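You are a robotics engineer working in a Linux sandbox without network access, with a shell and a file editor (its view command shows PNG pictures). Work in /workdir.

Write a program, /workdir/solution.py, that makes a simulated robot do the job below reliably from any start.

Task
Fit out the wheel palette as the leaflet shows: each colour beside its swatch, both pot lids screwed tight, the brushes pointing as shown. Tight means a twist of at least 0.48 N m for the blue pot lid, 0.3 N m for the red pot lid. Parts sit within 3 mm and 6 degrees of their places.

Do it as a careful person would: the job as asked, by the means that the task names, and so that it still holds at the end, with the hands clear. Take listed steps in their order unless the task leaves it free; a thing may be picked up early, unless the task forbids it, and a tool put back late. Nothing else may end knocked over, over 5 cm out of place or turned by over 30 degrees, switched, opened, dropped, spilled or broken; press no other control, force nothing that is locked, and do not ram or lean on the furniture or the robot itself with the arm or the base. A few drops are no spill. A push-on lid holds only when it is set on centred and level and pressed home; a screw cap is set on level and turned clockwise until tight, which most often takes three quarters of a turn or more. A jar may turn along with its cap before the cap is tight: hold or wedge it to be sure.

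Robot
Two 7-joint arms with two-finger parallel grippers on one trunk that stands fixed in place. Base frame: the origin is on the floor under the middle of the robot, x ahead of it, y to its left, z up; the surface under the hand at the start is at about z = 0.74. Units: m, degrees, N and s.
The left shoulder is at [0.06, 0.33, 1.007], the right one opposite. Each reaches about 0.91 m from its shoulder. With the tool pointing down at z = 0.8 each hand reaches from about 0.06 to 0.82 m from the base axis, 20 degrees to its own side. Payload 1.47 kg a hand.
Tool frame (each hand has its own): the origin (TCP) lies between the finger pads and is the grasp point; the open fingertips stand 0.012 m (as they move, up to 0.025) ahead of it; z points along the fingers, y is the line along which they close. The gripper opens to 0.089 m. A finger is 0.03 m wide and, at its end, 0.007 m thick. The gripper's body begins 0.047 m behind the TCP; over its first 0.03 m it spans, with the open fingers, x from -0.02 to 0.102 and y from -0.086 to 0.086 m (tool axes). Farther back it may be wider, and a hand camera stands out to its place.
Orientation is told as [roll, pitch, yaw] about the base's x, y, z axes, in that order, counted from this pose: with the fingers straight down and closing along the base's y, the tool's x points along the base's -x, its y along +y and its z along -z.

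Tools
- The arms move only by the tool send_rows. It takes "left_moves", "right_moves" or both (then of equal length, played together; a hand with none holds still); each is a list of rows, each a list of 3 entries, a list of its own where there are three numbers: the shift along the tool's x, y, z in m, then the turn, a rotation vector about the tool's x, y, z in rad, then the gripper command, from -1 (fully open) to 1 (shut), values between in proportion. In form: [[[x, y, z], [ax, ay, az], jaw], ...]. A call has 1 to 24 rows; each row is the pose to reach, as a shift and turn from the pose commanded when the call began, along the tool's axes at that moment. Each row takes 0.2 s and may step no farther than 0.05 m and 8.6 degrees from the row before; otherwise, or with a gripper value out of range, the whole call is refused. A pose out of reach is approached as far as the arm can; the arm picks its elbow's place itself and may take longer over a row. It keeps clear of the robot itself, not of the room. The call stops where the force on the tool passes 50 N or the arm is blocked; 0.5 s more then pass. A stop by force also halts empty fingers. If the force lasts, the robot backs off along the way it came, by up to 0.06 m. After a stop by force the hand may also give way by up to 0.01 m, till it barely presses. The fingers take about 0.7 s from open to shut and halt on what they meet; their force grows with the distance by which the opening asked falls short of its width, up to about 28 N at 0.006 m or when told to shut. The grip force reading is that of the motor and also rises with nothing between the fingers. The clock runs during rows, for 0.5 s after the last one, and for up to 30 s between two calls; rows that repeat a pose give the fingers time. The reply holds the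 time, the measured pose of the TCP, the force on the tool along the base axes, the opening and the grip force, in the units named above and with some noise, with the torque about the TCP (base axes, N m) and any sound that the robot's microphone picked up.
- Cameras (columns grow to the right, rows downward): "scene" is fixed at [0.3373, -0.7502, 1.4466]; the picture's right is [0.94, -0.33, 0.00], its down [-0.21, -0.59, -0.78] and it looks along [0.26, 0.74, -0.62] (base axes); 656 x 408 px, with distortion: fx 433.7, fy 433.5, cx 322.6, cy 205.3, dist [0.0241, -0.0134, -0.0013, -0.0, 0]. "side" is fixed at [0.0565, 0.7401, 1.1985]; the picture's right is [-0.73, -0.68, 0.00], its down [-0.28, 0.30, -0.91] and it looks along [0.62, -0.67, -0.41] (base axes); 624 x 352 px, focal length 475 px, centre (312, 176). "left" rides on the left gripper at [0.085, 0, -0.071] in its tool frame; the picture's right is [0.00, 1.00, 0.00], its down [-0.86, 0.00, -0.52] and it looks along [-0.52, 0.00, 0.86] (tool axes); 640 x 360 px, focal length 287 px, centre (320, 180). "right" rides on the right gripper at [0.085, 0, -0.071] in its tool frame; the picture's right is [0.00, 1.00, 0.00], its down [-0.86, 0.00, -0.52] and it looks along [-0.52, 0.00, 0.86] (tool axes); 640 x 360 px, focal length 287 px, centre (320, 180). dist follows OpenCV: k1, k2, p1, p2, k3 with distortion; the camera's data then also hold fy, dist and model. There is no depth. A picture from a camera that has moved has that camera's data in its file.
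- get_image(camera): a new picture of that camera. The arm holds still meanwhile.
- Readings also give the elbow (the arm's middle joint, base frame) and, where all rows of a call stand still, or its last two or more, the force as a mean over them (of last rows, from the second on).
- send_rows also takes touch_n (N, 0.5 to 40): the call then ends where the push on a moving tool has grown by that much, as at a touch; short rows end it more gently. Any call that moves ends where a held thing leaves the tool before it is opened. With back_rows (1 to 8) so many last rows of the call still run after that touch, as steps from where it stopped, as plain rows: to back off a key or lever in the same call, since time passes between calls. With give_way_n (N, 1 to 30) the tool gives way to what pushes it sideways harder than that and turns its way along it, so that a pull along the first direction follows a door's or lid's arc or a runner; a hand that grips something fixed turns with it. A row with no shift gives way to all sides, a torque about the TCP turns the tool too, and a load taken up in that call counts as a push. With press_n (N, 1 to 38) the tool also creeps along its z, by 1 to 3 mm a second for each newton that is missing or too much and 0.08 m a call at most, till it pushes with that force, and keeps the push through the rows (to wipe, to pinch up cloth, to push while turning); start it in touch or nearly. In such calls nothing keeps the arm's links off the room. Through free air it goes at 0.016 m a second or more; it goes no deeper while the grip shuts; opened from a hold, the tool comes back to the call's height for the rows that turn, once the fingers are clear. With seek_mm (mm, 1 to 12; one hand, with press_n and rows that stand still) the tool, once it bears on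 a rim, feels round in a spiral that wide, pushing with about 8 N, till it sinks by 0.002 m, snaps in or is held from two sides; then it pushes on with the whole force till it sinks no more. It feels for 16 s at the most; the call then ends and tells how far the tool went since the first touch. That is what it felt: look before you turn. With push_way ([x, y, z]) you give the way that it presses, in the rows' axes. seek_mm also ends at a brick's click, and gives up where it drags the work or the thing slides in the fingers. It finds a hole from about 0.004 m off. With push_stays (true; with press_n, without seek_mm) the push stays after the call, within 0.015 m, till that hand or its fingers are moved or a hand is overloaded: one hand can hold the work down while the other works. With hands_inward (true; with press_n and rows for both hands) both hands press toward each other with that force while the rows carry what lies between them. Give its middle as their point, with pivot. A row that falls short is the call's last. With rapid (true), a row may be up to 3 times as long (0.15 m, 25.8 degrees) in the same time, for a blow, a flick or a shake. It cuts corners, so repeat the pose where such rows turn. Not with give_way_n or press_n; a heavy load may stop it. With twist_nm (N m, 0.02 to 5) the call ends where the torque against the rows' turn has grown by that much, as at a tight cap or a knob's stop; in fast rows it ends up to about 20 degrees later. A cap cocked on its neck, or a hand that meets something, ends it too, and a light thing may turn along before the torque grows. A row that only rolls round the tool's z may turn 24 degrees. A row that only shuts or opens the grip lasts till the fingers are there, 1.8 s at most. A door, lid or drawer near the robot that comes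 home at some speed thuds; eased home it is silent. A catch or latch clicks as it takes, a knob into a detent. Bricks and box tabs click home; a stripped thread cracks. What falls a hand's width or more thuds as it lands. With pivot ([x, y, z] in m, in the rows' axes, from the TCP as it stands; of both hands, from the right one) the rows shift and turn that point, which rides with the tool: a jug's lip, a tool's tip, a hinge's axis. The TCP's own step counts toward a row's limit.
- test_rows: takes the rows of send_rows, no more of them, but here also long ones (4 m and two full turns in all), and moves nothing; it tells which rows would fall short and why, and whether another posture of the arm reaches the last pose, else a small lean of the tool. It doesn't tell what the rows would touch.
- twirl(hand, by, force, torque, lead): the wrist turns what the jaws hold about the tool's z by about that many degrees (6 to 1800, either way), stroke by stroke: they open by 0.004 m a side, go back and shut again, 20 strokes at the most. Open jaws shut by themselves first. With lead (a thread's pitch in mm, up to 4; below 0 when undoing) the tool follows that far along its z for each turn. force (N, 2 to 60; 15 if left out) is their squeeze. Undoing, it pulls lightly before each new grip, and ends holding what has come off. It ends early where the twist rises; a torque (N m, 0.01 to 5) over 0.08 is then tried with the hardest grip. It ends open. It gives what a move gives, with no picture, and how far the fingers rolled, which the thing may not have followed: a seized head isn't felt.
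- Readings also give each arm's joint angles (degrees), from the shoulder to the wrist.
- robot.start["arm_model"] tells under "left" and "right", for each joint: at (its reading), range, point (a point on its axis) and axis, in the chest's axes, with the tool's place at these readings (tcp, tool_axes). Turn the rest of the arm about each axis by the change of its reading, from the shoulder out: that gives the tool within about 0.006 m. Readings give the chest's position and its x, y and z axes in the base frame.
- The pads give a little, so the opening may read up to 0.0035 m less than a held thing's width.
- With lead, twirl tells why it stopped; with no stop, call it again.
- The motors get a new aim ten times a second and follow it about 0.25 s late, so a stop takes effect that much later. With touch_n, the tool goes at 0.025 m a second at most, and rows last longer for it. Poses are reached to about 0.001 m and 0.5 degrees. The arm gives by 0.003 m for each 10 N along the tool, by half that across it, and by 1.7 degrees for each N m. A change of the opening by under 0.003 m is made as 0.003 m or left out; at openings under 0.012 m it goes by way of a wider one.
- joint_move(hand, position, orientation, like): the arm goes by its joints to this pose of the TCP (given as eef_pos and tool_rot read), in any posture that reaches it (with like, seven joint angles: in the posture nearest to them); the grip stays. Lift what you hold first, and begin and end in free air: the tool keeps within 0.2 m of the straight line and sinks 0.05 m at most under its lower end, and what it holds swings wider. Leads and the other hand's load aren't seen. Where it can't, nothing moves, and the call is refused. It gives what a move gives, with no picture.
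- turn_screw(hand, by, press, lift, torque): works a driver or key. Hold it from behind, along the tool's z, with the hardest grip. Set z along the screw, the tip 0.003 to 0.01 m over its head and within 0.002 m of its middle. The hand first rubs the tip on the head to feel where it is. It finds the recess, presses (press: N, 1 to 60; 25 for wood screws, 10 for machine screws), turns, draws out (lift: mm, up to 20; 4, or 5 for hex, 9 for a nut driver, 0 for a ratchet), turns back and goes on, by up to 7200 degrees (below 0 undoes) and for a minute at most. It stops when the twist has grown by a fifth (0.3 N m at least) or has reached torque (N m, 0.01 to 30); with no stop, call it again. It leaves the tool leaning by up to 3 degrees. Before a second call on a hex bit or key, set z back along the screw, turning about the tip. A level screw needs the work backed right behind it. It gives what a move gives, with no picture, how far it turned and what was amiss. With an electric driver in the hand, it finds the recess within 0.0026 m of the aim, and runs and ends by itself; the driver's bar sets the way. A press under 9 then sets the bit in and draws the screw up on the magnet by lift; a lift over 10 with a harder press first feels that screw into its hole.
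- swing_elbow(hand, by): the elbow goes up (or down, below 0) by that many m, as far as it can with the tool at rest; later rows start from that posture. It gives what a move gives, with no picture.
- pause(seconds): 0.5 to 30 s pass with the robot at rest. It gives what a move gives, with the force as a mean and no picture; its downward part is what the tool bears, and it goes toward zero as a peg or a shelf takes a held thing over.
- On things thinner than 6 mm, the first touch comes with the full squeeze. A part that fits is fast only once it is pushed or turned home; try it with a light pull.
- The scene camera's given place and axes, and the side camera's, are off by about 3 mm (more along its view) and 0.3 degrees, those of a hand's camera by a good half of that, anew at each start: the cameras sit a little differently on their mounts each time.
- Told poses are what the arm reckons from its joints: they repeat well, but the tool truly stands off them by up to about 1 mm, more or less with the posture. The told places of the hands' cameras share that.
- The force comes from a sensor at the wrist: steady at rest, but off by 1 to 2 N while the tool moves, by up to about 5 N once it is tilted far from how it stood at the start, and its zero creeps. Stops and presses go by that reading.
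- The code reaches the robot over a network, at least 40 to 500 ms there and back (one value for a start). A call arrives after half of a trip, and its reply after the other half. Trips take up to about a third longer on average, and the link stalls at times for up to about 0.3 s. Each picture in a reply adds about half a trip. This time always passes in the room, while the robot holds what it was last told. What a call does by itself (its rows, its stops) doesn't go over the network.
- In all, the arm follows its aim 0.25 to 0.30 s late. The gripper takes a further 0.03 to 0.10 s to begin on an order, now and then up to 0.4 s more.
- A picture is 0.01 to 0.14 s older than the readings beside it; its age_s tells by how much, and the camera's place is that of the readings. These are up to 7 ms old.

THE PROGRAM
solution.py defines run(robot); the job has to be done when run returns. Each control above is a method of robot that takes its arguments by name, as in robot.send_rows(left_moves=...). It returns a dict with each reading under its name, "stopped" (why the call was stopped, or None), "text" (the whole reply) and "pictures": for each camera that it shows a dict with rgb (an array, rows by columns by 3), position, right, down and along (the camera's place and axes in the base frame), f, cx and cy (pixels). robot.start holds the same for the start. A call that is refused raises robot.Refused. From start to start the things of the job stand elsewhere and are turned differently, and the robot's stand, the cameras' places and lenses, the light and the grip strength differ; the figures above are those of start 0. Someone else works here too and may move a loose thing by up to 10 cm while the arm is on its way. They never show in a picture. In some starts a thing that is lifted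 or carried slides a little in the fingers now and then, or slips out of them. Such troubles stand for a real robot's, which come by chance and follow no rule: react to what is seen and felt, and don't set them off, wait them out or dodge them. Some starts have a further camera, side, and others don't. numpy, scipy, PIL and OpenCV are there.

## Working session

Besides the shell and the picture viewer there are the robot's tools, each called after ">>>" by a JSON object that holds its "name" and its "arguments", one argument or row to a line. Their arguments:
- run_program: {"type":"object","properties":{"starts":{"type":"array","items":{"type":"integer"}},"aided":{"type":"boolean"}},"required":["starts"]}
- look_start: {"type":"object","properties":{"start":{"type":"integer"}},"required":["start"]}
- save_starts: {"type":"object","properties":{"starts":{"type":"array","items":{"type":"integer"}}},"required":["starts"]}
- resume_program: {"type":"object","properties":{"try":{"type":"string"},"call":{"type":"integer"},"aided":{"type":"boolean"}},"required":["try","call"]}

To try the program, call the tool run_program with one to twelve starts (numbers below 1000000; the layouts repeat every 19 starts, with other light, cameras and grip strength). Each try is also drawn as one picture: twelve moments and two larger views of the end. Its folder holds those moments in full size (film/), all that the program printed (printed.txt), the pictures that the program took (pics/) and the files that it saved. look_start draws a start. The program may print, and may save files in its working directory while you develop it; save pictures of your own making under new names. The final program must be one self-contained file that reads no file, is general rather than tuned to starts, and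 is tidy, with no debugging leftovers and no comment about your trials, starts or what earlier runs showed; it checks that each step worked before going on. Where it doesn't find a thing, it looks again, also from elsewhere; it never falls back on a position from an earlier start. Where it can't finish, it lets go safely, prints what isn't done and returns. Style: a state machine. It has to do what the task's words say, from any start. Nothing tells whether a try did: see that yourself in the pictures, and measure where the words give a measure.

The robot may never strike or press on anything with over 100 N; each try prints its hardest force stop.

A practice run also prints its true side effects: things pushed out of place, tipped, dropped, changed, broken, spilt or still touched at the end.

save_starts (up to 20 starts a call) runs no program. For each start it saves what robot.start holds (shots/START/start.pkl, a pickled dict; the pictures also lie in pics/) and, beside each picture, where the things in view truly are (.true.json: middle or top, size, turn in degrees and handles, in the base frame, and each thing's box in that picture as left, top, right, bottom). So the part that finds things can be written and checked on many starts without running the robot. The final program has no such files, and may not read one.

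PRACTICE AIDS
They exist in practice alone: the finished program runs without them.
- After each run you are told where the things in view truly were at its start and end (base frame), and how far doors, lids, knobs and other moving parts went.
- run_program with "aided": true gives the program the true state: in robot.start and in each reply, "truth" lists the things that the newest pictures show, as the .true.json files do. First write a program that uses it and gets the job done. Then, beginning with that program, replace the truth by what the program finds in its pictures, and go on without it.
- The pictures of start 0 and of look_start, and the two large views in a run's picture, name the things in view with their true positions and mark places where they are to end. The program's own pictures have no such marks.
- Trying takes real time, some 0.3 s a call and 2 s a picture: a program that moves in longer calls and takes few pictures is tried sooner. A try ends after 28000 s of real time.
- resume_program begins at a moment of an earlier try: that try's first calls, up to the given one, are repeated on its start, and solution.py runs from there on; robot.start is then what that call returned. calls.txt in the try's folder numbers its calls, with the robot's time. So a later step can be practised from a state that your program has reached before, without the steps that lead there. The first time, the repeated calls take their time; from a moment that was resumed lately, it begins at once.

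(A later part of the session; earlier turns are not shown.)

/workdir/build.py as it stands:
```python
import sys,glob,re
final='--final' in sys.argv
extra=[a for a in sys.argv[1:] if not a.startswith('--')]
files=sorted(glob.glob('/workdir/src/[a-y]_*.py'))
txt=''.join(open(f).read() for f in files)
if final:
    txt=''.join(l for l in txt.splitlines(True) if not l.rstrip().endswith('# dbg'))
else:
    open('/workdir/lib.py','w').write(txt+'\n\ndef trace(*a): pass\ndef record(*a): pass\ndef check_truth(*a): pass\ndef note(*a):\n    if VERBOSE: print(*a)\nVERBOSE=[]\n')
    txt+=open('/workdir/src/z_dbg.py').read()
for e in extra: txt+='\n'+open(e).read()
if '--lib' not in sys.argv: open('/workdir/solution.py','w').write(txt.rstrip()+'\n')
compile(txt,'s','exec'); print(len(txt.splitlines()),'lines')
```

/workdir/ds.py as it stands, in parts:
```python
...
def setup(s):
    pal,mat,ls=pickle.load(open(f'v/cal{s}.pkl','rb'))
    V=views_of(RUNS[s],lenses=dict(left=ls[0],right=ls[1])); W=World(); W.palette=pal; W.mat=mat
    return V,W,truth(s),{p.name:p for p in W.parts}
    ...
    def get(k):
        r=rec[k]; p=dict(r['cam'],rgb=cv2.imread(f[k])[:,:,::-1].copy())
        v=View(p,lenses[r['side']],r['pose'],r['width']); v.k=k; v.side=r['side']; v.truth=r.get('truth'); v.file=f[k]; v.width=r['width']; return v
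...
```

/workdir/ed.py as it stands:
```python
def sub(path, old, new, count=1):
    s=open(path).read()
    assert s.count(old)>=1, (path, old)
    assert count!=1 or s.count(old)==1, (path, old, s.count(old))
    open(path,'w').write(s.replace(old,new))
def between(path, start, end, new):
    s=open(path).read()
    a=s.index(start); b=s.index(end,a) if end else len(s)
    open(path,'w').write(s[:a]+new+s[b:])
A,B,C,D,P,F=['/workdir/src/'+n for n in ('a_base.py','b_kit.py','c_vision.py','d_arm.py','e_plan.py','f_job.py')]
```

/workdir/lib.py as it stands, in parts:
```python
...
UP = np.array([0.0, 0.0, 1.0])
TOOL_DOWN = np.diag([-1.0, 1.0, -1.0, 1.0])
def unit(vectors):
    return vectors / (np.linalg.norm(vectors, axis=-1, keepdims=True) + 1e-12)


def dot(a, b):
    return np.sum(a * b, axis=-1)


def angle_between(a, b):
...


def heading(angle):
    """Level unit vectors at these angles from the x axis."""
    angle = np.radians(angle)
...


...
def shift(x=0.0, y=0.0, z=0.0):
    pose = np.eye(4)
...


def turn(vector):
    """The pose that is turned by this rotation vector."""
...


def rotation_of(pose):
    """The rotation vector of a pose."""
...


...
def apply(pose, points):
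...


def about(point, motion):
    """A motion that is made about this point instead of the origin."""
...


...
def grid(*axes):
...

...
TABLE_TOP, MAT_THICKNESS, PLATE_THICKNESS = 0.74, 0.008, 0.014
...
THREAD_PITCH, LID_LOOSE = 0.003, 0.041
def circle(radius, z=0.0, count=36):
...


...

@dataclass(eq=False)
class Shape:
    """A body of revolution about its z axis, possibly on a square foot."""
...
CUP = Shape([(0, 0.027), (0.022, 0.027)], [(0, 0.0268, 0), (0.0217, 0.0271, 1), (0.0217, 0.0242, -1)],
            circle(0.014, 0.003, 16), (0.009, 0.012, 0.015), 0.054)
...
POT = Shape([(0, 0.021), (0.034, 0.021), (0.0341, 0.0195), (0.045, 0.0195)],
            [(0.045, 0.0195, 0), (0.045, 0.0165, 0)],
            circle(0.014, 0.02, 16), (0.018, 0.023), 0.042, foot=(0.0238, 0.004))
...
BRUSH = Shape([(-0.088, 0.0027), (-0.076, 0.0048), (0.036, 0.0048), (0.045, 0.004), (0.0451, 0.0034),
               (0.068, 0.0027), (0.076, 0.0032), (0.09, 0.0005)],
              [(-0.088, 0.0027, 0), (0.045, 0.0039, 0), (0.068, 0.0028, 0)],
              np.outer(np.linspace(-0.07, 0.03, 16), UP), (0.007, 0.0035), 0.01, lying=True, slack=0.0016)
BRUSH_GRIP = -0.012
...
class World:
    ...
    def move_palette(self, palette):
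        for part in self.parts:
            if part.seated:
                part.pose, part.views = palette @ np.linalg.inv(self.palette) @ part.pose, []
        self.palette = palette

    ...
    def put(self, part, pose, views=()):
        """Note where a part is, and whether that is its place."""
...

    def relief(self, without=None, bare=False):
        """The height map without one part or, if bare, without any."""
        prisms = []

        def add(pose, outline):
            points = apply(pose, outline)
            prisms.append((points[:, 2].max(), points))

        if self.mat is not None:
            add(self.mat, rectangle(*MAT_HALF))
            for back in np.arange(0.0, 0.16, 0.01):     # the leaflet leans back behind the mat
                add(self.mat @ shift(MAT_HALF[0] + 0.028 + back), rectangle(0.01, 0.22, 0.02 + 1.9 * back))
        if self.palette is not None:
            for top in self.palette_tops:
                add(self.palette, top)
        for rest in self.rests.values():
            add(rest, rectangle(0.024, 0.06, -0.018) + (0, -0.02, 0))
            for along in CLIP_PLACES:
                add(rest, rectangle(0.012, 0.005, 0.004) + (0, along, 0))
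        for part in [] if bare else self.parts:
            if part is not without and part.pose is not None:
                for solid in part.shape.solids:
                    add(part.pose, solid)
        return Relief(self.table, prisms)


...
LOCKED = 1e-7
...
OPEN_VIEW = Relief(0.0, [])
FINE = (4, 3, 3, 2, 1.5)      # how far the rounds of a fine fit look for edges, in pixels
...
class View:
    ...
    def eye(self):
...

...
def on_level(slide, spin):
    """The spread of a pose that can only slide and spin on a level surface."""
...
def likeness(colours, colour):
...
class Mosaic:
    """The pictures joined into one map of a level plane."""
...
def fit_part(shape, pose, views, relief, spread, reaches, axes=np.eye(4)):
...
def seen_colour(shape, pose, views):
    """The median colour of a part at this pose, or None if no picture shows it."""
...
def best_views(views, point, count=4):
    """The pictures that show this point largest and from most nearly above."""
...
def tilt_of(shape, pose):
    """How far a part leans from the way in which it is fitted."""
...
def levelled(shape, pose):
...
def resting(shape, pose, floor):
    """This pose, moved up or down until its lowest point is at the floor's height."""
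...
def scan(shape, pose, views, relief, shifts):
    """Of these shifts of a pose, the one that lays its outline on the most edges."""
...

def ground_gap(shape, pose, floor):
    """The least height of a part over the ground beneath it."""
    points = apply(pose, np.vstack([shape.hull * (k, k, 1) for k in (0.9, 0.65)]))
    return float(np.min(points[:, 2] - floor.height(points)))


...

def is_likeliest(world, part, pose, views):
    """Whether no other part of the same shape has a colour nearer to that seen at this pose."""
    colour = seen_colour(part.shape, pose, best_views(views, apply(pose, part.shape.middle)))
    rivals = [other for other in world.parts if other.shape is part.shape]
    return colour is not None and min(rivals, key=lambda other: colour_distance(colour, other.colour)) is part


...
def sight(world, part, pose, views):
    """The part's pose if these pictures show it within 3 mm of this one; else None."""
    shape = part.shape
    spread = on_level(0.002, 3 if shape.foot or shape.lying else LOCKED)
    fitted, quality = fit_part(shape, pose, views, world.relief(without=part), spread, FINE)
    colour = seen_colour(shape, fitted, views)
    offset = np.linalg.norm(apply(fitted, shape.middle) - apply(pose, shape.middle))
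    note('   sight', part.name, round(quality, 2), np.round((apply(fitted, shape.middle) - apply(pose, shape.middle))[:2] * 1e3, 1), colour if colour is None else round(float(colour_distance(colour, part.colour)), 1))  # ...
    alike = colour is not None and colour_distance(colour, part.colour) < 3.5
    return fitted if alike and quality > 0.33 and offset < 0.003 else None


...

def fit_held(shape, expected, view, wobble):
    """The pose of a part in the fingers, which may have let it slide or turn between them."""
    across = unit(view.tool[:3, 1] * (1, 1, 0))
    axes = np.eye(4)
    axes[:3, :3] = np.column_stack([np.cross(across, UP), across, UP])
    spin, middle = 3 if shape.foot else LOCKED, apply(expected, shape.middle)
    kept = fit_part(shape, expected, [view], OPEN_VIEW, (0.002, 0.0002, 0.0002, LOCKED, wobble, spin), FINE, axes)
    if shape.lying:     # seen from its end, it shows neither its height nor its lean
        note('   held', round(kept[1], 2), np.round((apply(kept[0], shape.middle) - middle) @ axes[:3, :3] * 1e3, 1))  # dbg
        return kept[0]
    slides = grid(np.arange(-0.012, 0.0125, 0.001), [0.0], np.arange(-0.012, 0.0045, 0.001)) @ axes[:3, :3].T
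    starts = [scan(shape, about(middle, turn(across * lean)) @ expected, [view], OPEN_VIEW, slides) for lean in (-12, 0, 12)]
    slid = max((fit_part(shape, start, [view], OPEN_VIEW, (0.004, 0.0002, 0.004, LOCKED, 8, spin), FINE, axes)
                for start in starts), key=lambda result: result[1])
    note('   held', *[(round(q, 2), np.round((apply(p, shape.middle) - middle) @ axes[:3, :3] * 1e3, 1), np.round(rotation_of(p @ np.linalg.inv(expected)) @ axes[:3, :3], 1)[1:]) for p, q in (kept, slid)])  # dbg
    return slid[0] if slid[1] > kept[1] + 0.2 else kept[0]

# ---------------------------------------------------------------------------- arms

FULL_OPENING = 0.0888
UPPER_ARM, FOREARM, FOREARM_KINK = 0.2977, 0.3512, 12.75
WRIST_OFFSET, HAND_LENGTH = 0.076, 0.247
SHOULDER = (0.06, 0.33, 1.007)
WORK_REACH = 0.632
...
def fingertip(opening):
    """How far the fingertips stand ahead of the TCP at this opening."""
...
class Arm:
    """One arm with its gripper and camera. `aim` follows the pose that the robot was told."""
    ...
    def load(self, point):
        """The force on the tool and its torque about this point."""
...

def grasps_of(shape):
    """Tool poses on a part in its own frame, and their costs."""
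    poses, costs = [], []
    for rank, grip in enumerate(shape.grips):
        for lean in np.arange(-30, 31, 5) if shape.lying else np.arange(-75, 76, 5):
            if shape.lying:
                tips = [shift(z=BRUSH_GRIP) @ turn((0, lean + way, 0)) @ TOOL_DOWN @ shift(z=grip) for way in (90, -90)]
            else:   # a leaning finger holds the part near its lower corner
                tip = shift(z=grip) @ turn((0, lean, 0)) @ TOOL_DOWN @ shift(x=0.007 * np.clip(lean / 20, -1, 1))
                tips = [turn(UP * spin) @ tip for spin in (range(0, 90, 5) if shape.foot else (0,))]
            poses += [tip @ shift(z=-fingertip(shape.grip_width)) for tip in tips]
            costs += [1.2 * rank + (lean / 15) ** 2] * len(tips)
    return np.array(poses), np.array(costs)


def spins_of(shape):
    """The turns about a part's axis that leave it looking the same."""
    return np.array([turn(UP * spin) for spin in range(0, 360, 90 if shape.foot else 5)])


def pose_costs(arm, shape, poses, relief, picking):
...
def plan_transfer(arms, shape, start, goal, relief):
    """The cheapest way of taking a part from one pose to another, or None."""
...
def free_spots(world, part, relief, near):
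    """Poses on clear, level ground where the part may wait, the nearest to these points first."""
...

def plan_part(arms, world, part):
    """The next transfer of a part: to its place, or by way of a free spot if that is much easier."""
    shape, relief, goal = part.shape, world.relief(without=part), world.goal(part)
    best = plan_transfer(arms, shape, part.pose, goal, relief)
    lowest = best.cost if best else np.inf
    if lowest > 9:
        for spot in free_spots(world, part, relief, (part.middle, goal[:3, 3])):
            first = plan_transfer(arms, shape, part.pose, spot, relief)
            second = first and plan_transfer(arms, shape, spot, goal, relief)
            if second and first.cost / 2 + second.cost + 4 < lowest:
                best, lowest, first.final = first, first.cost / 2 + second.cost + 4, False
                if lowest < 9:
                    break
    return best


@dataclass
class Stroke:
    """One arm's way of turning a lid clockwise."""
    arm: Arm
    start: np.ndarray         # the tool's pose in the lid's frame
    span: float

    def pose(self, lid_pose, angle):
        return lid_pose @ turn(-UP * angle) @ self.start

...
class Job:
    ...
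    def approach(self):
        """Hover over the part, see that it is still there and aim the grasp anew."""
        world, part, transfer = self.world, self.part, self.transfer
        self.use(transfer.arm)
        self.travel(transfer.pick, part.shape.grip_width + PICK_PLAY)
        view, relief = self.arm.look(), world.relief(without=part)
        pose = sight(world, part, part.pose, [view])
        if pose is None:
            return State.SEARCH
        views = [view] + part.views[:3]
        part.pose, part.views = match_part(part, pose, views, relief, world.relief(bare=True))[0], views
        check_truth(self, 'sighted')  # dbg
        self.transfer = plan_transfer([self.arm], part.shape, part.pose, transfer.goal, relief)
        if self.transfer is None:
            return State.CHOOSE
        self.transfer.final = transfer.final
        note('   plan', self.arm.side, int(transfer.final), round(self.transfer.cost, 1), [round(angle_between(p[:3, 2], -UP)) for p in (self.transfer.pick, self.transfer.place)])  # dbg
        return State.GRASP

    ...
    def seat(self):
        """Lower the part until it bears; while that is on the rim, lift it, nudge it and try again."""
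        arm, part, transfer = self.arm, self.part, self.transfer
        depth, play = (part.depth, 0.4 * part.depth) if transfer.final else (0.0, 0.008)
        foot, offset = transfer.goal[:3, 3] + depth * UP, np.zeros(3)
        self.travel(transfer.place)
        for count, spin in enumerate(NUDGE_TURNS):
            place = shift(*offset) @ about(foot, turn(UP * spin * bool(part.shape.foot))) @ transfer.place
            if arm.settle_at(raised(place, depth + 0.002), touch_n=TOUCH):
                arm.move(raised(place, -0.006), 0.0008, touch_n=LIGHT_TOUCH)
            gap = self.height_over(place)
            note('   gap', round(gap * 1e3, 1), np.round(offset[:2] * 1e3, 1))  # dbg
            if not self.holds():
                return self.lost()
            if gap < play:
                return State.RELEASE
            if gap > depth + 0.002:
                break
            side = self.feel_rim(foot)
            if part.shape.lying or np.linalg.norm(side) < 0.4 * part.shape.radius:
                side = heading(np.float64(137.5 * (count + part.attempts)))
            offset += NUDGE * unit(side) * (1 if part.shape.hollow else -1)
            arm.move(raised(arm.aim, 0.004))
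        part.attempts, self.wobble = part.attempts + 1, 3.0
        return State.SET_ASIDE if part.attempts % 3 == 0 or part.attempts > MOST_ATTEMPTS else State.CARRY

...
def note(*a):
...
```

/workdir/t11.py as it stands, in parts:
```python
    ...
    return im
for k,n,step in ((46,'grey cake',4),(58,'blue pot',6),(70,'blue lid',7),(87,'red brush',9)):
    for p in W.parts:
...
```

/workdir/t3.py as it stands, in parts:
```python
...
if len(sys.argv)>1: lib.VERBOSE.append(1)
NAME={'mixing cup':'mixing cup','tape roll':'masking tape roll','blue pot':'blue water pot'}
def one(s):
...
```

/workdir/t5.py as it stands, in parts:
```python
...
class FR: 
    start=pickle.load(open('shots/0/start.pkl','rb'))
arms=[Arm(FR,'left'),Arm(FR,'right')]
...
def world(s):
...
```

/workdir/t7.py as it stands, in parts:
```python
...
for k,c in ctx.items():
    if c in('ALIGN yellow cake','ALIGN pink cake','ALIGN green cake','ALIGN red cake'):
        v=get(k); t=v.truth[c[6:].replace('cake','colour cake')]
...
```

```bash
cd /workdir && export OMP_NUM_THREADS=1 OPENBLAS_NUM_THREADS=1 && python - <<'E'
from ed import *
between(C,"def fit_held(",None,'''def fit_held(shape, expected, view, wobble):
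    """The pose of a part in the fingers, which may have let it slide or turn between them."""
    across = unit(view.tool[:3, 1] * (1, 1, 0))
    axes = np.eye(4)
    axes[:3, :3] = np.column_stack([np.cross(across, UP), across, UP])
    spin, middle = 3 if shape.foot else LOCKED, apply(expected, shape.middle)
    kept = fit_part(shape, expected, [view], OPEN_VIEW, (0.002, 0.001, 0.0001, LOCKED, wobble, spin), FINE, axes)
    if shape.lying:     # seen from its end, it shows neither its height nor its lean
        note('   held', round(kept[1], 2), np.round((apply(kept[0], shape.middle) - middle) @ axes[:3, :3] * 1e3, 1))  # dbg
        return kept[0]
    slides = grid(np.arange(-0.012, 0.0125, 0.001), [0.0], np.arange(-0.012, 0.0005, 0.001)) @ axes[:3, :3].T
    starts = [scan(shape, about(middle, turn(across * lean)) @ expected, [view], OPEN_VIEW, slides) for lean in (-12, 0, 12)]
    slid = max((fit_part(shape, start, [view], OPEN_VIEW, (0.004, 0.001, 0.004, LOCKED, 8, spin), FINE, axes)
                for start in starts), key=lambda result: result[1])
    note('   held', *[(round(q, 2), np.round((apply(p, shape.middle) - middle) @ axes[:3, :3] * 1e3, 1), np.round(rotation_of(p @ np.linalg.inv(expected)) @ axes[:3, :3], 1)[1:]) for p, q in (kept, slid)])  # dbg
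    if slid[1] < kept[1] + 0.15:
        return kept[0]
    # One picture tells distance poorly: the part has sunk by no more than explains its shift in it.
    move, ray = apply(slid[0], shape.middle) - middle, (middle - view.eye) / (view.eye - middle)[2]
    level = move + move[2] * ray
    sunk = np.clip(-move[2], 0.0, max(0.0, -dot(level, ray) / dot(ray[:2], ray[:2])))
    return shift(*level + sunk * ray - move) @ slid[0]
''')

# one relief serves as floor and for hiding
between(C,"def ground_gap(","def is_likeliest(",'''def ground_gap(shape, pose, relief):
    """The least height of a part over the ground beneath it."""
    points = apply(pose, np.vstack([shape.hull * (k, k, 1) for k in (0.9, 0.65)]))
    return float(np.min(points[:, 2] - relief.height(points)))


def match_part(part, seed, views, relief):
    """Fit a part near a rough pose, level or else leaning; gives its pose and a score up to 1."""
    shape, middle = part.shape, apply(seed, part.shape.middle)
    views = best_views(views, middle)
    spin = 25 if shape.foot else LOCKED

    def attempt(pose, spread):
        pose, quality = fit_part(shape, pose, views, relief, spread, (5, 4, 3, 3, 2, 1.5))
        colour = seen_colour(shape, pose, views)
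        if colour is None or not (shape.lying or -0.005 < ground_gap(shape, pose, relief) < 0.007):
            return pose, 0.0
        return pose, quality * float(likeness(colour, part.colour)) ** 0.3

    def best(attempts):
        return max(attempts, key=lambda result: result[1])

    steps = np.arange(-0.7, 0.71, 0.07) * max(shape.radius, 0.015) * (1.5 if shape.foot else 1)
    if shape.lying:
        shifts = grid(steps[::2] / 2, [0.0], steps * 1.5) @ seed[:3, :3].T
        return attempt(scan(shape, seed, views, relief, shifts), (0.01, 0.01, 0.01, 3, 3, 5))

    ground = relief.height(middle + np.vstack([np.zeros(3), circle(shape.radius, count=12)]))
    heights = {ground[0], np.median(ground), ground.min(), ground.max()}
    if part.pot and part.pot.pose is not None and np.hypot(*(middle - part.pot.middle)[:2]) < shape.radius:
        heights.add(part.pot.pose[2, 3] + LID_LOOSE)
    level = levelled(shape, seed)
    starts = [scan(shape, resting(shape, level, height), views, relief, grid(steps, steps, [0.0])) for height in heights]
    flat = best(attempt(start @ turn(UP * yaw), on_level(0.01, spin))
                for start in starts for yaw in ((0, 30, 60) if shape.foot else (0,)))
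    steady = abs(relief.height(flat[0][:3, 3]) - flat[0][2, 3]) < 0.001
    if flat[1] > 0.6 and steady and np.ptp(ground) < 0.002:
        return flat

    leans = [rotation_of(seed @ np.linalg.inv(level)), *22 * heading(np.arange(0, 360, 60))]
    if flat[1] < 0.45:
        leans += [*90 * heading(np.arange(0, 360, 30)), *55 * heading(np.arange(0, 360, 45))]
    base = shift(*middle - apply(flat[0], shape.middle)) @ flat[0]
    lowest = ground.min() if np.ptp(ground) < 0.03 else np.median(ground)
    starts = [resting(shape, about(middle, turn(lean)) @ base, lowest) for lean in leans]
    leaning = best(attempt(scan(shape, start, views[:2], relief, grid(steps[2:-2:2], steps[2:-2:2], [0.0, 0.004])),
                           (0.01, 0.01, 0.004, 12, 12, 12 if tilt_of(shape, start) > 45 else spin)) for start in starts)
    note('      flat %.2f steady %d lean %.2f tilt %.0f' % (flat[1], steady, leaning[1], tilt_of(shape, leaning[0])))  # dbg
    return leaning if leaning[1] > flat[1] + 0.09 * steady and tilt_of(shape, leaning[0]) > 6 else flat


def find_part(world, part, views, low, high, on_plate, least):
    """The best match for a part within a rectangle of the table, if it scores this much; else None."""
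    shape, relief = part.shape, world.relief(without=part)
    height = {CUP: 0.028, BRUSH: 0.032, POT: 0.024}.get(shape, 0.019)
    levels = [(height, 0.05 if shape.lying else 0.015)]     # of the part's top and, at most, of the ground there
    if on_plate:
        levels += [(height + PLATE_THICKNESS, 0.034), (0.011 if shape.lying else height + 0.03, np.inf)]
        levels += [(height + PLATE_THICKNESS + LID_LOOSE, np.inf)] * bool(part.pot)
    found, score = None, least
    for top, highest in levels:
        mosaic = Mosaic(views, world.table + top, low, high)
        allowed = relief.height(mosaic.points, 0.0 if shape.lying else 0.006) < world.table + highest
        for seed in (bar_seeds if shape.lying else round_seeds)(part, mosaic, allowed):
            pose, quality = match_part(part, seed, views, relief)
            note('   seed', part.name, np.round(seed[:3, 3], 3), np.round(pose[:3, 3], 4), round(tilt_of(shape, pose)), round(quality, 2))  # dbg
            if quality > score and is_likeliest(world, part, pose, views):
                found, score = pose, quality
            if score > 0.55 and not shape.lying:
                break
        if score > 0.55:
            break
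    part.score = score  # dbg
    return found


''')
sub(C,"3 if shape.foot or shape.lying else LOCKED)","3 if shape.foot or angle_between(pose[:3, 2], UP) > 45 else LOCKED)")
sub(B,'''    def relief(self, without=None, bare=False):
        """The height map without one part or, if bare, without any."""
''','''    def relief(self, without=None):
        """The height map of all that is known, except for one part."""
''')
sub(B,"for part in [] if bare else self.parts:","for part in self.parts:")
sub(F,"match_part(part, pose, views, relief, world.relief(bare=True))","match_part(part, pose, views, relief)")

# seat
sub(F,"depth, play = (part.depth, 0.4 * part.depth) if transfer.final else (0.0, 0.008)","depth, play = (part.depth, 0.5 * part.depth) if transfer.final else (0.0, 0.008)")
sub(F,"""            if gap > depth + 0.002:
                break
""","""            if gap > depth + 0.003:
                break
            play = max(play, gap - 0.6 * depth)
""")

# planner
between(P,"def grasps_of(","def spins_of(",'''def grasps_of(shape):
    """Tool poses on a part in its own frame, and their costs."""
    poses, costs = [], []
    for rank, grip in enumerate(shape.grips):
        for lean in np.arange(-30, 31, 5) if shape.lying else np.arange(-90, 91, 5):
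            if shape.lying:
                tips = [shift(z=BRUSH_GRIP) @ turn((0, lean + way, 0)) @ TOOL_DOWN @ shift(z=grip) for way in (90, -90)]
            else:   # a leaning finger holds the part near its lower corner, and reaches past its axis
                offset = shift(0.007 * np.clip(lean / 20, -1, 1), 0.0, 0.005 * (lean / 90) ** 3 * np.sign(lean))
                tip = shift(z=grip) @ turn((0, lean, 0)) @ TOOL_DOWN @ offset
                tips = [turn(UP * spin) @ tip for spin in (range(0, 90, 5) if shape.foot else (0,))]
            poses += [tip @ shift(z=-fingertip(shape.grip_width)) for tip in tips]
            costs += [1.2 * rank + (lean / 15) ** 2] * len(tips)
    poses, costs = np.array(poses), np.array(costs)
    if shape.foot or shape.lying:
        return poses, costs
    return np.vstack([poses, about(shape.middle, turn((180, 0, 0))) @ poses]), np.append(costs, costs + 1)


''')
between(P,"def plan_part(","@dataclass\nclass Stroke",'''def plan_part(arms, world, part):
    """The next transfer of a part: to its place, or by way of a free spot if that is much easier.

    A part that can't be stood up in one go is first laid on its side, turned as suits the arms.
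    """
    shape, relief, goal = part.shape, world.relief(without=part), world.goal(part)
    best = plan_transfer(arms, shape, part.pose, goal, relief)
    lowest = best.cost if best else np.inf
    spots = free_spots(world, part, relief, (part.middle, goal[:3, 3])) if lowest > 9 else []
    sides = [(resting(shape, about(apply(spot, shape.middle), turn(90 * heading(yaw))) @ spot, spot[2, 3]), spot)
             for spot in spots[:5] for yaw in np.arange(0, 360, 45) if not shape.lying]
    for routes in ([(spot, goal) for spot in spots], sides):
        for stopover, end in routes:
            first = plan_transfer(arms, shape, part.pose, stopover, relief)
            second = first and plan_transfer(arms, shape, stopover, end, relief)
            if second and first.cost / 2 + second.cost + 4 < lowest:
                best, lowest, first.final = first, first.cost / 2 + second.cost + 4, False
                if lowest < 9:
                    break
        if best:
            break
    return best


''')
E
python build.py --lib; cat t3.py | head -30; cat > t24.py <<'E'
from ds import *
import time
V,W,T,P=setup(0); W=pickle.load(open('v/world0.pkl','rb')) if 0 else W
class R: start=pickle.load(open('shots/0/start.pkl','rb'))
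arms=Arm(R,'left'),Arm(R,'right')
for n in ('orange cake','yellow cake'): W.put(P[n],W.goal(P[n]))
rng=np.random.default_rng(1)
for name in ('red cake','blue lid','mixing cup','blue pot','tape roll'):
  p=P[name]
  for xy,tilt in (((0.6847,-0.036),90),((0.78,0.3),90),((0.75,-0.3),180),((0.42,0.0),90)):
    if name!='red cake' and xy[1]==-0.036 or (name=='blue pot' and tilt>100): continue
    rel=W.relief(without=p); pose=resting(p.shape,shift(*xy,0)@turn(tilt*heading(np.float64(rng.uniform(0,360)))),rel.height(np.array([*xy,0.])))
    W.put(p,pose); out=[]; t=time.time()
    for _ in range(4):
        tr=plan_part(arms,W,p)
        if tr is None: out.append(None); break
        out.append(f"{tr.arm.side[0]} c{tr.cost:.0f} {angle_between(tr.pick[:3,2],-UP):.0f}/{angle_between(tr.place[:3,2],-UP):.0f}->{tilt_of(p.shape,tr.goal):.0f}@{np.round(tr.goal[:2,3],2)}")
        W.put(p,tr.goal)
        if tr.final: break
    print(name,xy,tilt,out,round(time.time()-t)); W.put(p,None)
E
python t24.py
```

```text
1685 lines
from ds import *
import time,sys,lib
if len(sys.argv)>1: lib.VERBOSE.append(1)
NAME={'mixing cup':'mixing cup','tape roll':'masking tape roll','blue pot':'blue water pot'}
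def one(s):
    run=RUNS[s]
    pal,mat,ls=pickle.load(open(f'v/cal{s}.pkl','rb'))
    V=views_of(run,lenses=dict(left=ls[0],right=ls[1])); W=World(); W.palette=pal; W.mat=mat; T=truth(s)
    t0=time.time(); out=[]
    for p in sorted(W.parts,key=lambda p:(p.shape is CAKE,-angle_between(np.array(p.colour),np.ones(3)),p.colour[0])):
        p.pose=find_part(W,p,V,mat[:2,3]-(0.34,0.5),mat[:2,3]+(0.24,0.5),False,0.4)
        n=NAME.get(p.name,p.name.replace('cake','colour cake'))
        if p.pose is None: out.append(f'!!{p.name}:NONE'); continue
        if n in T:
            d=(p.middle-T[n]['centre'])*1e3; tl=tilt_of(p.shape,p.pose)
            bad='!!' if np.linalg.norm(d)>2 or abs(tl-T[n]['tilt'])>5 else ''
            out.append(f"{bad}{p.name[:4]}:{p.score:.2f}/{np.linalg.norm(d):.1f}"+(f"/t{tl:.0f}v{T[n]['tilt']}" if tl>0.5 or T[n]['tilt'] else ''))
        else: out.append(f'{p.name}:{p.score:.2f}'+str(np.round(p.middle,4).tolist()).replace(' ','')+(f'{np.round(p.pose[:3,2],2)}' if p.shape.lying else f'y{yaw(p.pose)%90:.1f}' if p.shape.foot else ''))
    pickle.dump(W,open(f'v/world{s}.pkl','wb'))
    return ' '.join([str(s),'%.1fs'%(time.time()-t0),*out])
if __name__=='__main__':
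    from multiprocessing import Pool
    cv2.setNumThreads(1)
    for r in Pool(2).imap(one,[int(a) for a in sys.argv[1:]] or sorted(RUNS)): print(r)
red cake (0.6847, -0.036) 90 [None] 20
red cake (0.78, 0.3) 90 [None] 5
red cake (0.75, -0.3) 180 [None] 11
red cake (0.42, 0.0) 90 [None] 35
blue lid (0.78, 0.3) 90 ['l c18 46/45->90@[0.65 0.27]', 'l c14 50/40->0@[ 0.7  -0.08]'] 21
blue lid (0.75, -0.3) 180 ['r c20 40/50->90@[ 0.65 -0.27]', 'r c18 50/40->0@[ 0.53 -0.34]', 'r c0 0/0->0@[ 0.7  -0.08]'] 23
blue lid (0.42, 0.0) 90 ['l c18 50/40->0@[ 0.49 -0.26]', 'r c0 0/0->0@[ 0.7  -0.08]'] 8
mixing cup (0.78, 0.3) 90 ['l c21 31/30->90@[0.57 0.23]', 'r c14 50/40->0@[0.49 0.34]', 'l c0 0/0->0@[0.62 0.06]'] 32
mixing cup (0.75, -0.3) 180 ['r c15 40/50->90@[ 0.57 -0.23]', 'l c14 50/40->0@[ 0.49 -0.34]', 'r c0 0/0->0@[0.62 0.06]'] 35
mixing cup (0.42, 0.0) 90 ['l c15 50/40->0@[ 0.49 -0.22]', 'r c0 0/0->0@[0.62 0.06]'] 23
blue pot (0.78, 0.3) 90 ['l c23 25/25->90@[0.59 0.24]', 'r c14 50/40->0@[0.39 0.16]', 'r c0 5/5->0@[ 0.7  -0.08]'] 16
blue pot (0.42, 0.0) 90 ['r c14 50/40->0@[ 0.39 -0.1 ]', 'r c0 0/0->0@[ 0.7  -0.08]'] 11
tape roll (0.78, 0.3) 90 ['l c21 31/30->90@[0.59 0.23]', 'r c15 50/40->0@[0.47 0.2 ]', 'r c0 0/0->0@[ 0.62 -0.08]'] 33
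tape roll (0.75, -0.3) 180 ['r c16 40/50->90@[ 0.61 -0.23]', 'l c15 50/40->0@[ 0.53 -0.28]', 'r c0 0/0->0@[ 0.62 -0.08]'] 34
tape roll (0.42, 0.0) 90 ['l c18 40/40->90@[ 0.34 -0.02]', 'l c15 50/40->0@[ 0.59 -0.22]', 'r c0 0/0->0@[ 0.62 -0.08]'] 66
```

```bash
cd /workdir && ls && wc -l src/*.py && cat src/a_base.py src/b_kit.py
```

```text
an.py
build.py
col.py
ds.py
ed.py
f2.py
fitpal.py
geo.py
kin.py
lib.py
lib0.py
mont.py
old
ov.py
pics
pics.py
q0.json
q1.json
runs
shots
solution.py
src
start0
t1.py
t10.py
t11.py
t12.py
t13.py
t14.py
t15.py
t16.py
t17.py
t18.py
t19.py
t2.py
t20.py
t21.py
t22.py
t23.py
t24.py
t3.py
t4.py
t5.py
t6.py
t7.py
t8.py
t9.py
tr.sh
truth.py
v
x_look.py
   87 src/a_base.py
  295 src/b_kit.py
  511 src/c_vision.py
  159 src/d_arm.py
  186 src/e_plan.py
  403 src/f_job.py
   44 src/z_dbg.py
 1685 total
"""Fit out the wheel palette: colour cakes, mixing cup, pots, lids, tape roll and brushes.

The hand cameras find the palette and the parts by fitting their outlines. One part after
the other is then grasped, carried, seated by touch and checked in a picture.
Lengths are in metres and angles in degrees; a pose is a 4 x 4 matrix in the base frame.
"""
import enum
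from dataclasses import dataclass, field
from functools import partial

import cv2
import numpy as np
from scipy.spatial.transform import Rotation

# ---------------------------------------------------------------------------- geometry

UP = np.array([0.0, 0.0, 1.0])
TOOL_DOWN = np.diag([-1.0, 1.0, -1.0, 1.0])


def unit(vectors):
    return vectors / (np.linalg.norm(vectors, axis=-1, keepdims=True) + 1e-12)


def dot(a, b):
    return np.sum(a * b, axis=-1)


def angle_between(a, b):
    return np.degrees(np.arccos(np.clip(dot(unit(a), unit(b)), -1, 1)))


def heading(angle):
    """Level unit vectors at these angles from the x axis."""
    angle = np.radians(angle)
    return np.stack([np.cos(angle), np.sin(angle), np.zeros_like(angle)], axis=-1)


def bearing(vector):
    return np.degrees(np.arctan2(vector[1], vector[0]))


def shift(x=0.0, y=0.0, z=0.0):
    pose = np.eye(4)
    pose[:3, 3] = x, y, z
    return pose


def turn(vector):
    """The pose that is turned by this rotation vector."""
    pose = np.eye(4)
    pose[:3, :3] = Rotation.from_rotvec(np.radians(vector)).as_matrix()
    return pose


def rotation_of(pose):
    """The rotation vector of a pose."""
    return np.degrees(Rotation.from_matrix(pose[:3, :3]).as_rotvec())


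def difference(start, end):
    """Shift and rotation vector from one pose to another, along the axes of the first."""
    step = np.linalg.inv(start) @ end
    return step[:3, 3], rotation_of(step)


def apply(pose, points):
    return np.asarray(points) @ pose[:3, :3].T + pose[:3, 3]


def about(point, motion):
    """A motion that is made about this point instead of the origin."""
    return shift(*point) @ motion @ shift(*-np.asarray(point))


def swing(start, end):
    """The shortest turn that takes one direction into another."""
    return turn(unit(np.cross(start, end)) * angle_between(start, end))


def raised(pose, height):
    return shift(z=height) @ pose


def grid(*axes):
    return np.stack(np.meshgrid(*axes, indexing="ij"), axis=-1).reshape(-1, len(axes))

# ---------------------------------------------------------------------------- the kit

TABLE_TOP, MAT_THICKNESS, PLATE_THICKNESS = 0.74, 0.008, 0.014
MAT_HALF, PLATE_HALF = (0.16, 0.395), (0.165, 0.109)

# Colours as a camera sees them, with the table as white.
COLOURS = {
    "pink": (1.22, 0.67, 0.95), "red": (1.06, 0.27, 0.265), "orange": (1.22, 0.64, 0.22),
    "yellow": (1.32, 1.13, 0.19), "black": (0.23, 0.22, 0.24), "grey": (0.82, 0.84, 0.89),
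    "brown": (0.535, 0.315, 0.24), "beige": (1.075, 0.905, 0.6), "green": (0.28, 0.77, 0.3),
    "teal": (0.21, 0.95, 1.0), "blue": (0.245, 0.39, 1.04), "purple": (0.63, 0.33, 0.86),
}
POT_COLOURS = {"red": (0.95, 0.23, 0.23), "blue": (0.22, 0.42, 0.95)}

# The palette's frame lies on its plate: x runs toward the clips, y toward the blue socket.
HUB = np.array([-0.058, 0.0, 0.0])
WHEEL = {name: 30.0 * k for k, name in enumerate(COLOURS)}
WELLS = {name: HUB + 0.083 * heading(angle) for name, angle in WHEEL.items()}
SOCKETS = {"red": (0.078, -0.072, 0.0), "blue": (0.078, 0.072, 0.0)}
SOCKET_INNER, SOCKET_OUTER, SOCKET_HEIGHT = 0.02475, 0.02725, 0.008
PEG = (0.078, 0.0, 0.0)
CLIP_ROWS, CLIP_PLACES = {"red": 0.126, "black": 0.152}, (0.02, -0.06)

TIGHT = {"red": 0.3, "blue": 0.48}
THREAD_PITCH, LID_LOOSE = 0.003, 0.041


def circle(radius, z=0.0, count=36):
    return radius * heading(np.arange(count) * 360 / count) + z * UP


def rectangle(half_x, half_y, z=0.0):
    return np.array([(half_x, half_y, z), (-half_x, half_y, z), (-half_x, -half_y, z), (half_x, -half_y, z)])


def line_edge(start, end, bright=0, spacing=0.002):
    """An edge: rows of point, tangent and its brighter side (1 left, -1 right, 0 unknown)."""
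    start, end = np.asarray(start, float), np.asarray(end, float)
    count = max(2, round(np.linalg.norm(end - start) / spacing))
    points = start + np.outer((np.arange(count) + 0.5) / count, end - start)
    return np.column_stack([points, np.tile(unit(end - start), (count, 1)), np.full(count, bright)])


def arc_edge(radius, z, bright=0, first=0.0, last=360.0, centre=0.0):
    count = max(3, round(np.radians(last - first) * max(radius / 0.0022, 5)))
    angles = first + (last - first) * (np.arange(count) + 0.5) / count
    points = centre + radius * heading(angles) + z * UP
    return np.column_stack([points, heading(angles + 90), np.full(count, bright)])


def box_edges(half, low, high, eye, centre=0.0, bright=0, spacing=0.002):
    """The silhouette of a flat box: the foot of walls that face the eye, the top of the others."""
    corners = rectangle(*half) + centre
    edges = []
    for start, end in zip(corners, np.roll(corners, -1, axis=0)):
        z = low if dot(np.cross(end - start, UP), eye - start) > 0 else high
        edges.append(line_edge(start + z * UP, end + z * UP, bright, spacing))
    return np.vstack(edges)


def mat_edges(eye):
    return box_edges(MAT_HALF, -MAT_THICKNESS, 0.0, eye, spacing=0.008)


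def palette_edges(eye, empty_sockets=()):
    edges = [box_edges((SOCKET_OUTER,) * 2, 0.0, SOCKET_HEIGHT, eye, centre, -1) for centre in SOCKETS.values()]
    edges += [box_edges((SOCKET_INNER,) * 2, SOCKET_HEIGHT, 0.0, eye, centre, 1) for centre in empty_sockets]
    for angle in WHEEL.values():
        for side, radius in ((1, 0.038), (-1, 0.0625)):
            border = heading(angle + 12.9 * side)
            edges.append(arc_edge(radius, 0.0, side, angle - 11, angle + 11, HUB))
            edges.append(line_edge(HUB + 0.04 * border, HUB + 0.061 * border, side, 0.003))
    return np.vstack(edges)


def wall(inner, outer):
    """The convex pieces of a wall between two closed outlines."""
    return list(np.stack([inner, outer, np.roll(inner, 1, axis=0), np.roll(outer, 1, axis=0)], axis=1))


def palette_tops():
    """The top faces of the plate, the peg, the clips and the walls of all seats."""
    tops = [rectangle(*PLATE_HALF), PEG + circle(0.0112, 0.02)]
    tops += [centre + rectangle(0.0086, 0.004, 0.02) for centre in grid(list(CLIP_ROWS.values()), CLIP_PLACES, [0.0])]
    tops += wall(HUB + circle(0.0285, 0.005, 20), HUB + circle(0.0305, 0.005, 20))
    for centre in WELLS.values():
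        tops += wall(centre + circle(0.0165, 0.006, 12), centre + circle(0.0187, 0.006, 12))
    for centre in SOCKETS.values():
        tops += wall(*(centre + rectangle(half, half, SOCKET_HEIGHT) for half in (SOCKET_INNER, SOCKET_OUTER)))
    return tops


@dataclass(eq=False)
class Shape:
    """A body of revolution about its z axis, possibly on a square foot."""
    profile: list             # (z, radius) from bottom to top
    rims: list                # (z, radius, bright) circles that show as edges
    skin: np.ndarray          # points at which its colour shows
    grips: tuple              # where the fingertips may reach: heights, or depths past a lying axis
    grip_width: float
    foot: tuple = None        # half width and height of the square foot
    lying: bool = False       # it rests and is fitted with its axis level
    hollow: bool = False      # it goes over its seat, not into it
    slack: float = 0.0025     # how far aside from its place it may be seen to sit

    def __post_init__(self):
        self.z, self.r = np.transpose(self.profile)
        self.radius = self.r.max()
        self.middle = UP * (self.z[0] + self.z[-1]) / 2
        self.solids = [np.vstack([circle(r, z, 20) for z, r in np.linspace(low, high, 2 + 8 * self.lying)])
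                       for low, high in zip(self.profile, self.profile[1:])]
        if self.foot:
            half, height = self.foot
            self.solids.append(np.vstack([rectangle(half, half), rectangle(half, half, height)]))
        self.hull = np.vstack(self.solids)

    def edges(self, eye):
        """The edges that an eye at this place may see."""
        edges = [arc_edge(r, z, bright) for z, r, bright in self.rims]
        distance = np.hypot(*eye[:2])
        for (z0, r0), (z1, r1) in zip(self.profile, self.profile[1:]):
            if z1 - z0 > 0.004 and distance > r0:
                spread = np.degrees(np.arccos(r0 / distance))
                for side in heading(bearing(eye) + np.array([spread, -spread])):
                    edges.append(line_edge(r0 * side + z0 * UP, r1 * side + z1 * UP))
        if self.foot:
            edges.append(box_edges((self.foot[0],) * 2, 0.0, self.foot[1], eye))
        return np.vstack(edges)

    def contains(self, points):
        x, y, z = np.moveaxis(points, -1, 0)
        inside = np.hypot(x, y) < np.interp(z, self.z, self.r, 0, 0) - 0.0002
        if self.foot:
            inside |= (np.maximum(abs(x), abs(y)) < self.foot[0] - 0.0002) & (z < self.foot[1])
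        return inside & (z < self.z[-1] - 0.0002)


CAKE = Shape([(0, 0.015), (0.016, 0.015)], [(0, 0.01455, 0), (0.0159, 0.01495, 0)],
             circle(0.008, 0.014, 16), (0.008, 0.0095, 0.011), 0.03)
CUP = Shape([(0, 0.027), (0.022, 0.027)], [(0, 0.0268, 0), (0.0217, 0.0271, 1), (0.0217, 0.0242, -1)],
            circle(0.014, 0.003, 16), (0.009, 0.012, 0.015), 0.054)
TAPE = Shape([(0, 0.021), (0.018, 0.021)], [(0, 0.021, 0), (0.018, 0.021, 0), (0.018, 0.0124, 0)],
             circle(0.0162, 0.018, 16), (0.007, 0.0095, 0.012), 0.041, hollow=True)
POT = Shape([(0, 0.021), (0.034, 0.021), (0.0341, 0.0195), (0.045, 0.0195)],
            [(0.045, 0.0195, 0), (0.045, 0.0165, 0)],
            circle(0.014, 0.02, 16), (0.018, 0.023), 0.042, foot=(0.0238, 0.004))
LID = Shape([(0, 0.0233), (0.0125, 0.0233)], [(0, 0.0233, 0), (0.0119, 0.0233, 0)],
            circle(0.012, 0.012, 16), (0.0028, 0.0045, 0.0065), 0.047, hollow=True)
BRUSH = Shape([(-0.088, 0.0027), (-0.076, 0.0048), (0.036, 0.0048), (0.045, 0.004), (0.0451, 0.0034),
               (0.068, 0.0027), (0.076, 0.0032), (0.09, 0.0005)],
              [(-0.088, 0.0027, 0), (0.045, 0.0039, 0), (0.068, 0.0028, 0)],
              np.outer(np.linspace(-0.07, 0.03, 16), UP), (0.007, 0.0035), 0.01, lying=True, slack=0.0016)
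BRUSH_GRIP = -0.012


@dataclass(eq=False)
class Part:
    name: str
    step: int                 # its step on the leaflet
    shape: Shape
    colour: tuple
    place: np.ndarray         # its pose on the palette
    depth: float              # how far it sinks from the rim of its seat to that pose
    torque: float = 0.0       # the twist that makes a lid tight
    pot: "Part" = None        # and the pot that it closes
    pose: np.ndarray = None   # where it was last seen, or None
    views: list = field(default_factory=list)   # pictures since it last moved
    seated: bool = False
    turned: float = 0.0       # how far a lid has been screwed on
    twist: float = 0.0        # and the twist that it has taken
    attempts: int = 0

    @property
    def middle(self):
        return apply(self.pose, self.shape.middle)

    @property
    def done(self):
        return self.seated and self.twist >= self.torque

    def sunk(self, turned):
        """How far a lid has run down its thread after this turn."""
        return min(self.depth, THREAD_PITCH * turned / 360)


def kit():
    """All parts with their steps, as the leaflet shows them."""
    steps = {2: "pink red orange yellow", 3: "green teal blue purple", 4: "black grey brown beige"}
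    parts = [Part(f"{name} cake", step, CAKE, COLOURS[name], shift(*WELLS[name]), 0.0055)
             for step, names in steps.items() for name in names.split()]
    parts.append(Part("mixing cup", 5, CUP, (0.85, 0.89, 0.93), shift(*HUB), 0.0045))
    for name, colour in POT_COLOURS.items():
        socket = shift(*SOCKETS[name])
        pot = Part(f"{name} pot", 6, POT, colour, socket, SOCKET_HEIGHT)
        parts += [pot, Part(f"{name} lid", 7, LID, colour, raised(socket, LID_LOOSE), 0.004, TIGHT[name], pot)]
    parts.append(Part("tape roll", 8, TAPE, (1.135, 1.03, 0.74), shift(*PEG), 0.02))
    for name, row in CLIP_ROWS.items():
        place = shift(row, 0.0, 0.017) @ turn((-90, 0, 0))
        parts.append(Part(f"{name} brush", 9, BRUSH, COLOURS[name], place, 0.008))
    return parts


class Relief:
    """A height map, drawn from (height, outline) prisms."""
    ORIGIN, SIZE, CELL = np.array([0.1, -0.9]), (1000, 1700), 0.001

    def __init__(self, floor, prisms):
        self.cells = np.full(self.SIZE, floor, np.float32)
        for height, outline in sorted(prisms, key=lambda prism: prism[0]):
            corners = np.round((outline[:, :2] - self.ORIGIN)[:, ::-1] / self.CELL * 16).astype(np.int32)
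            cv2.fillConvexPoly(self.cells, cv2.convexHull(corners), float(height), shift=4)

    def height(self, points, margin=0.0):
        """The greatest height within the margin of each point."""
        index = np.round((points[..., :2] - self.ORIGIN) / self.CELL).astype(int)
        index = np.clip(index, 0, np.subtract(self.SIZE, 1))
        cells, span = self.cells, round(margin / self.CELL)
        if span and index.size:
            flat = index.reshape(-1, 2)
            low, high = np.maximum(flat.min(axis=0) - span, 0), flat.max(axis=0) + span + 1
            kernel = cv2.getStructuringElement(cv2.MORPH_ELLIPSE, (2 * span + 1,) * 2)
            cells, index = cv2.dilate(cells[low[0]:high[0], low[1]:high[1]], kernel), index - low
        return cells[index[..., 0], index[..., 1]]


class World:
    """What is known about the table: mat, palette, brush rest and parts."""

    def __init__(self):
        self.palette = self.mat = None
        self.rests = {}           # for each brush, its pose on the rest
        self.parts = kit()
        self.palette_tops = palette_tops()

    @property
    def table(self):
        if self.palette is None:
            return TABLE_TOP
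        return self.palette[2, 3] - PLATE_THICKNESS - MAT_THICKNESS

    def goal(self, part):
        goal = self.palette @ part.place
        if part.pot and part.pot.seated:
            goal[:2, 3] = part.pot.pose[:2, 3]
        return raised(goal, -part.sunk(part.turned))

    def move_palette(self, palette):
        for part in self.parts:
            if part.seated:
                part.pose, part.views = palette @ np.linalg.inv(self.palette) @ part.pose, []
        self.palette = palette

    def covered(self, part):
        return any(other.pot is part and other.seated for other in self.parts)

    def put(self, part, pose, views=()):
        """Note where a part is, and whether that is its place."""
        part.pose, part.views, part.seated = pose, list(views), False
        if pose is None:
            return
        goal = self.goal(part)
        offset = part.middle - apply(goal, part.shape.middle)
        near = np.hypot(*offset[:2]) < part.shape.slack and abs(offset[2]) < 0.0025
        part.seated = bool(near and angle_between(pose[:3, 2], goal[:3, 2]) < 6)
        if not part.seated:
            part.turned = part.twist = 0.0
        off_plate = np.any(abs(apply(np.linalg.inv(self.palette), part.middle)[:2]) > PLATE_HALF)
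        if part.shape.lying and off_plate and part.middle[2] > self.table + 0.025:
            self.rests[part] = shift(*pose[:3, 3]) @ turn(UP * (bearing(pose[:3, 2]) - 90))

    def relief(self, without=None):
        """The height map of all that is known, except for one part."""
        prisms = []

        def add(pose, outline):
            points = apply(pose, outline)
            prisms.append((points[:, 2].max(), points))

        if self.mat is not None:
            add(self.mat, rectangle(*MAT_HALF))
            for back in np.arange(0.0, 0.16, 0.01):     # the leaflet leans back behind the mat
                add(self.mat @ shift(MAT_HALF[0] + 0.028 + back), rectangle(0.01, 0.22, 0.02 + 1.9 * back))
        if self.palette is not None:
            for top in self.palette_tops:
                add(self.palette, top)
        for rest in self.rests.values():
            add(rest, rectangle(0.024, 0.06, -0.018) + (0, -0.02, 0))
            for along in CLIP_PLACES:
                add(rest, rectangle(0.012, 0.005, 0.004) + (0, along, 0))
        for part in self.parts:
            if part is not without and part.pose is not None:
                for solid in part.shape.solids:
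                    add(part.pose, solid)
        return Relief(self.table, prisms)
```

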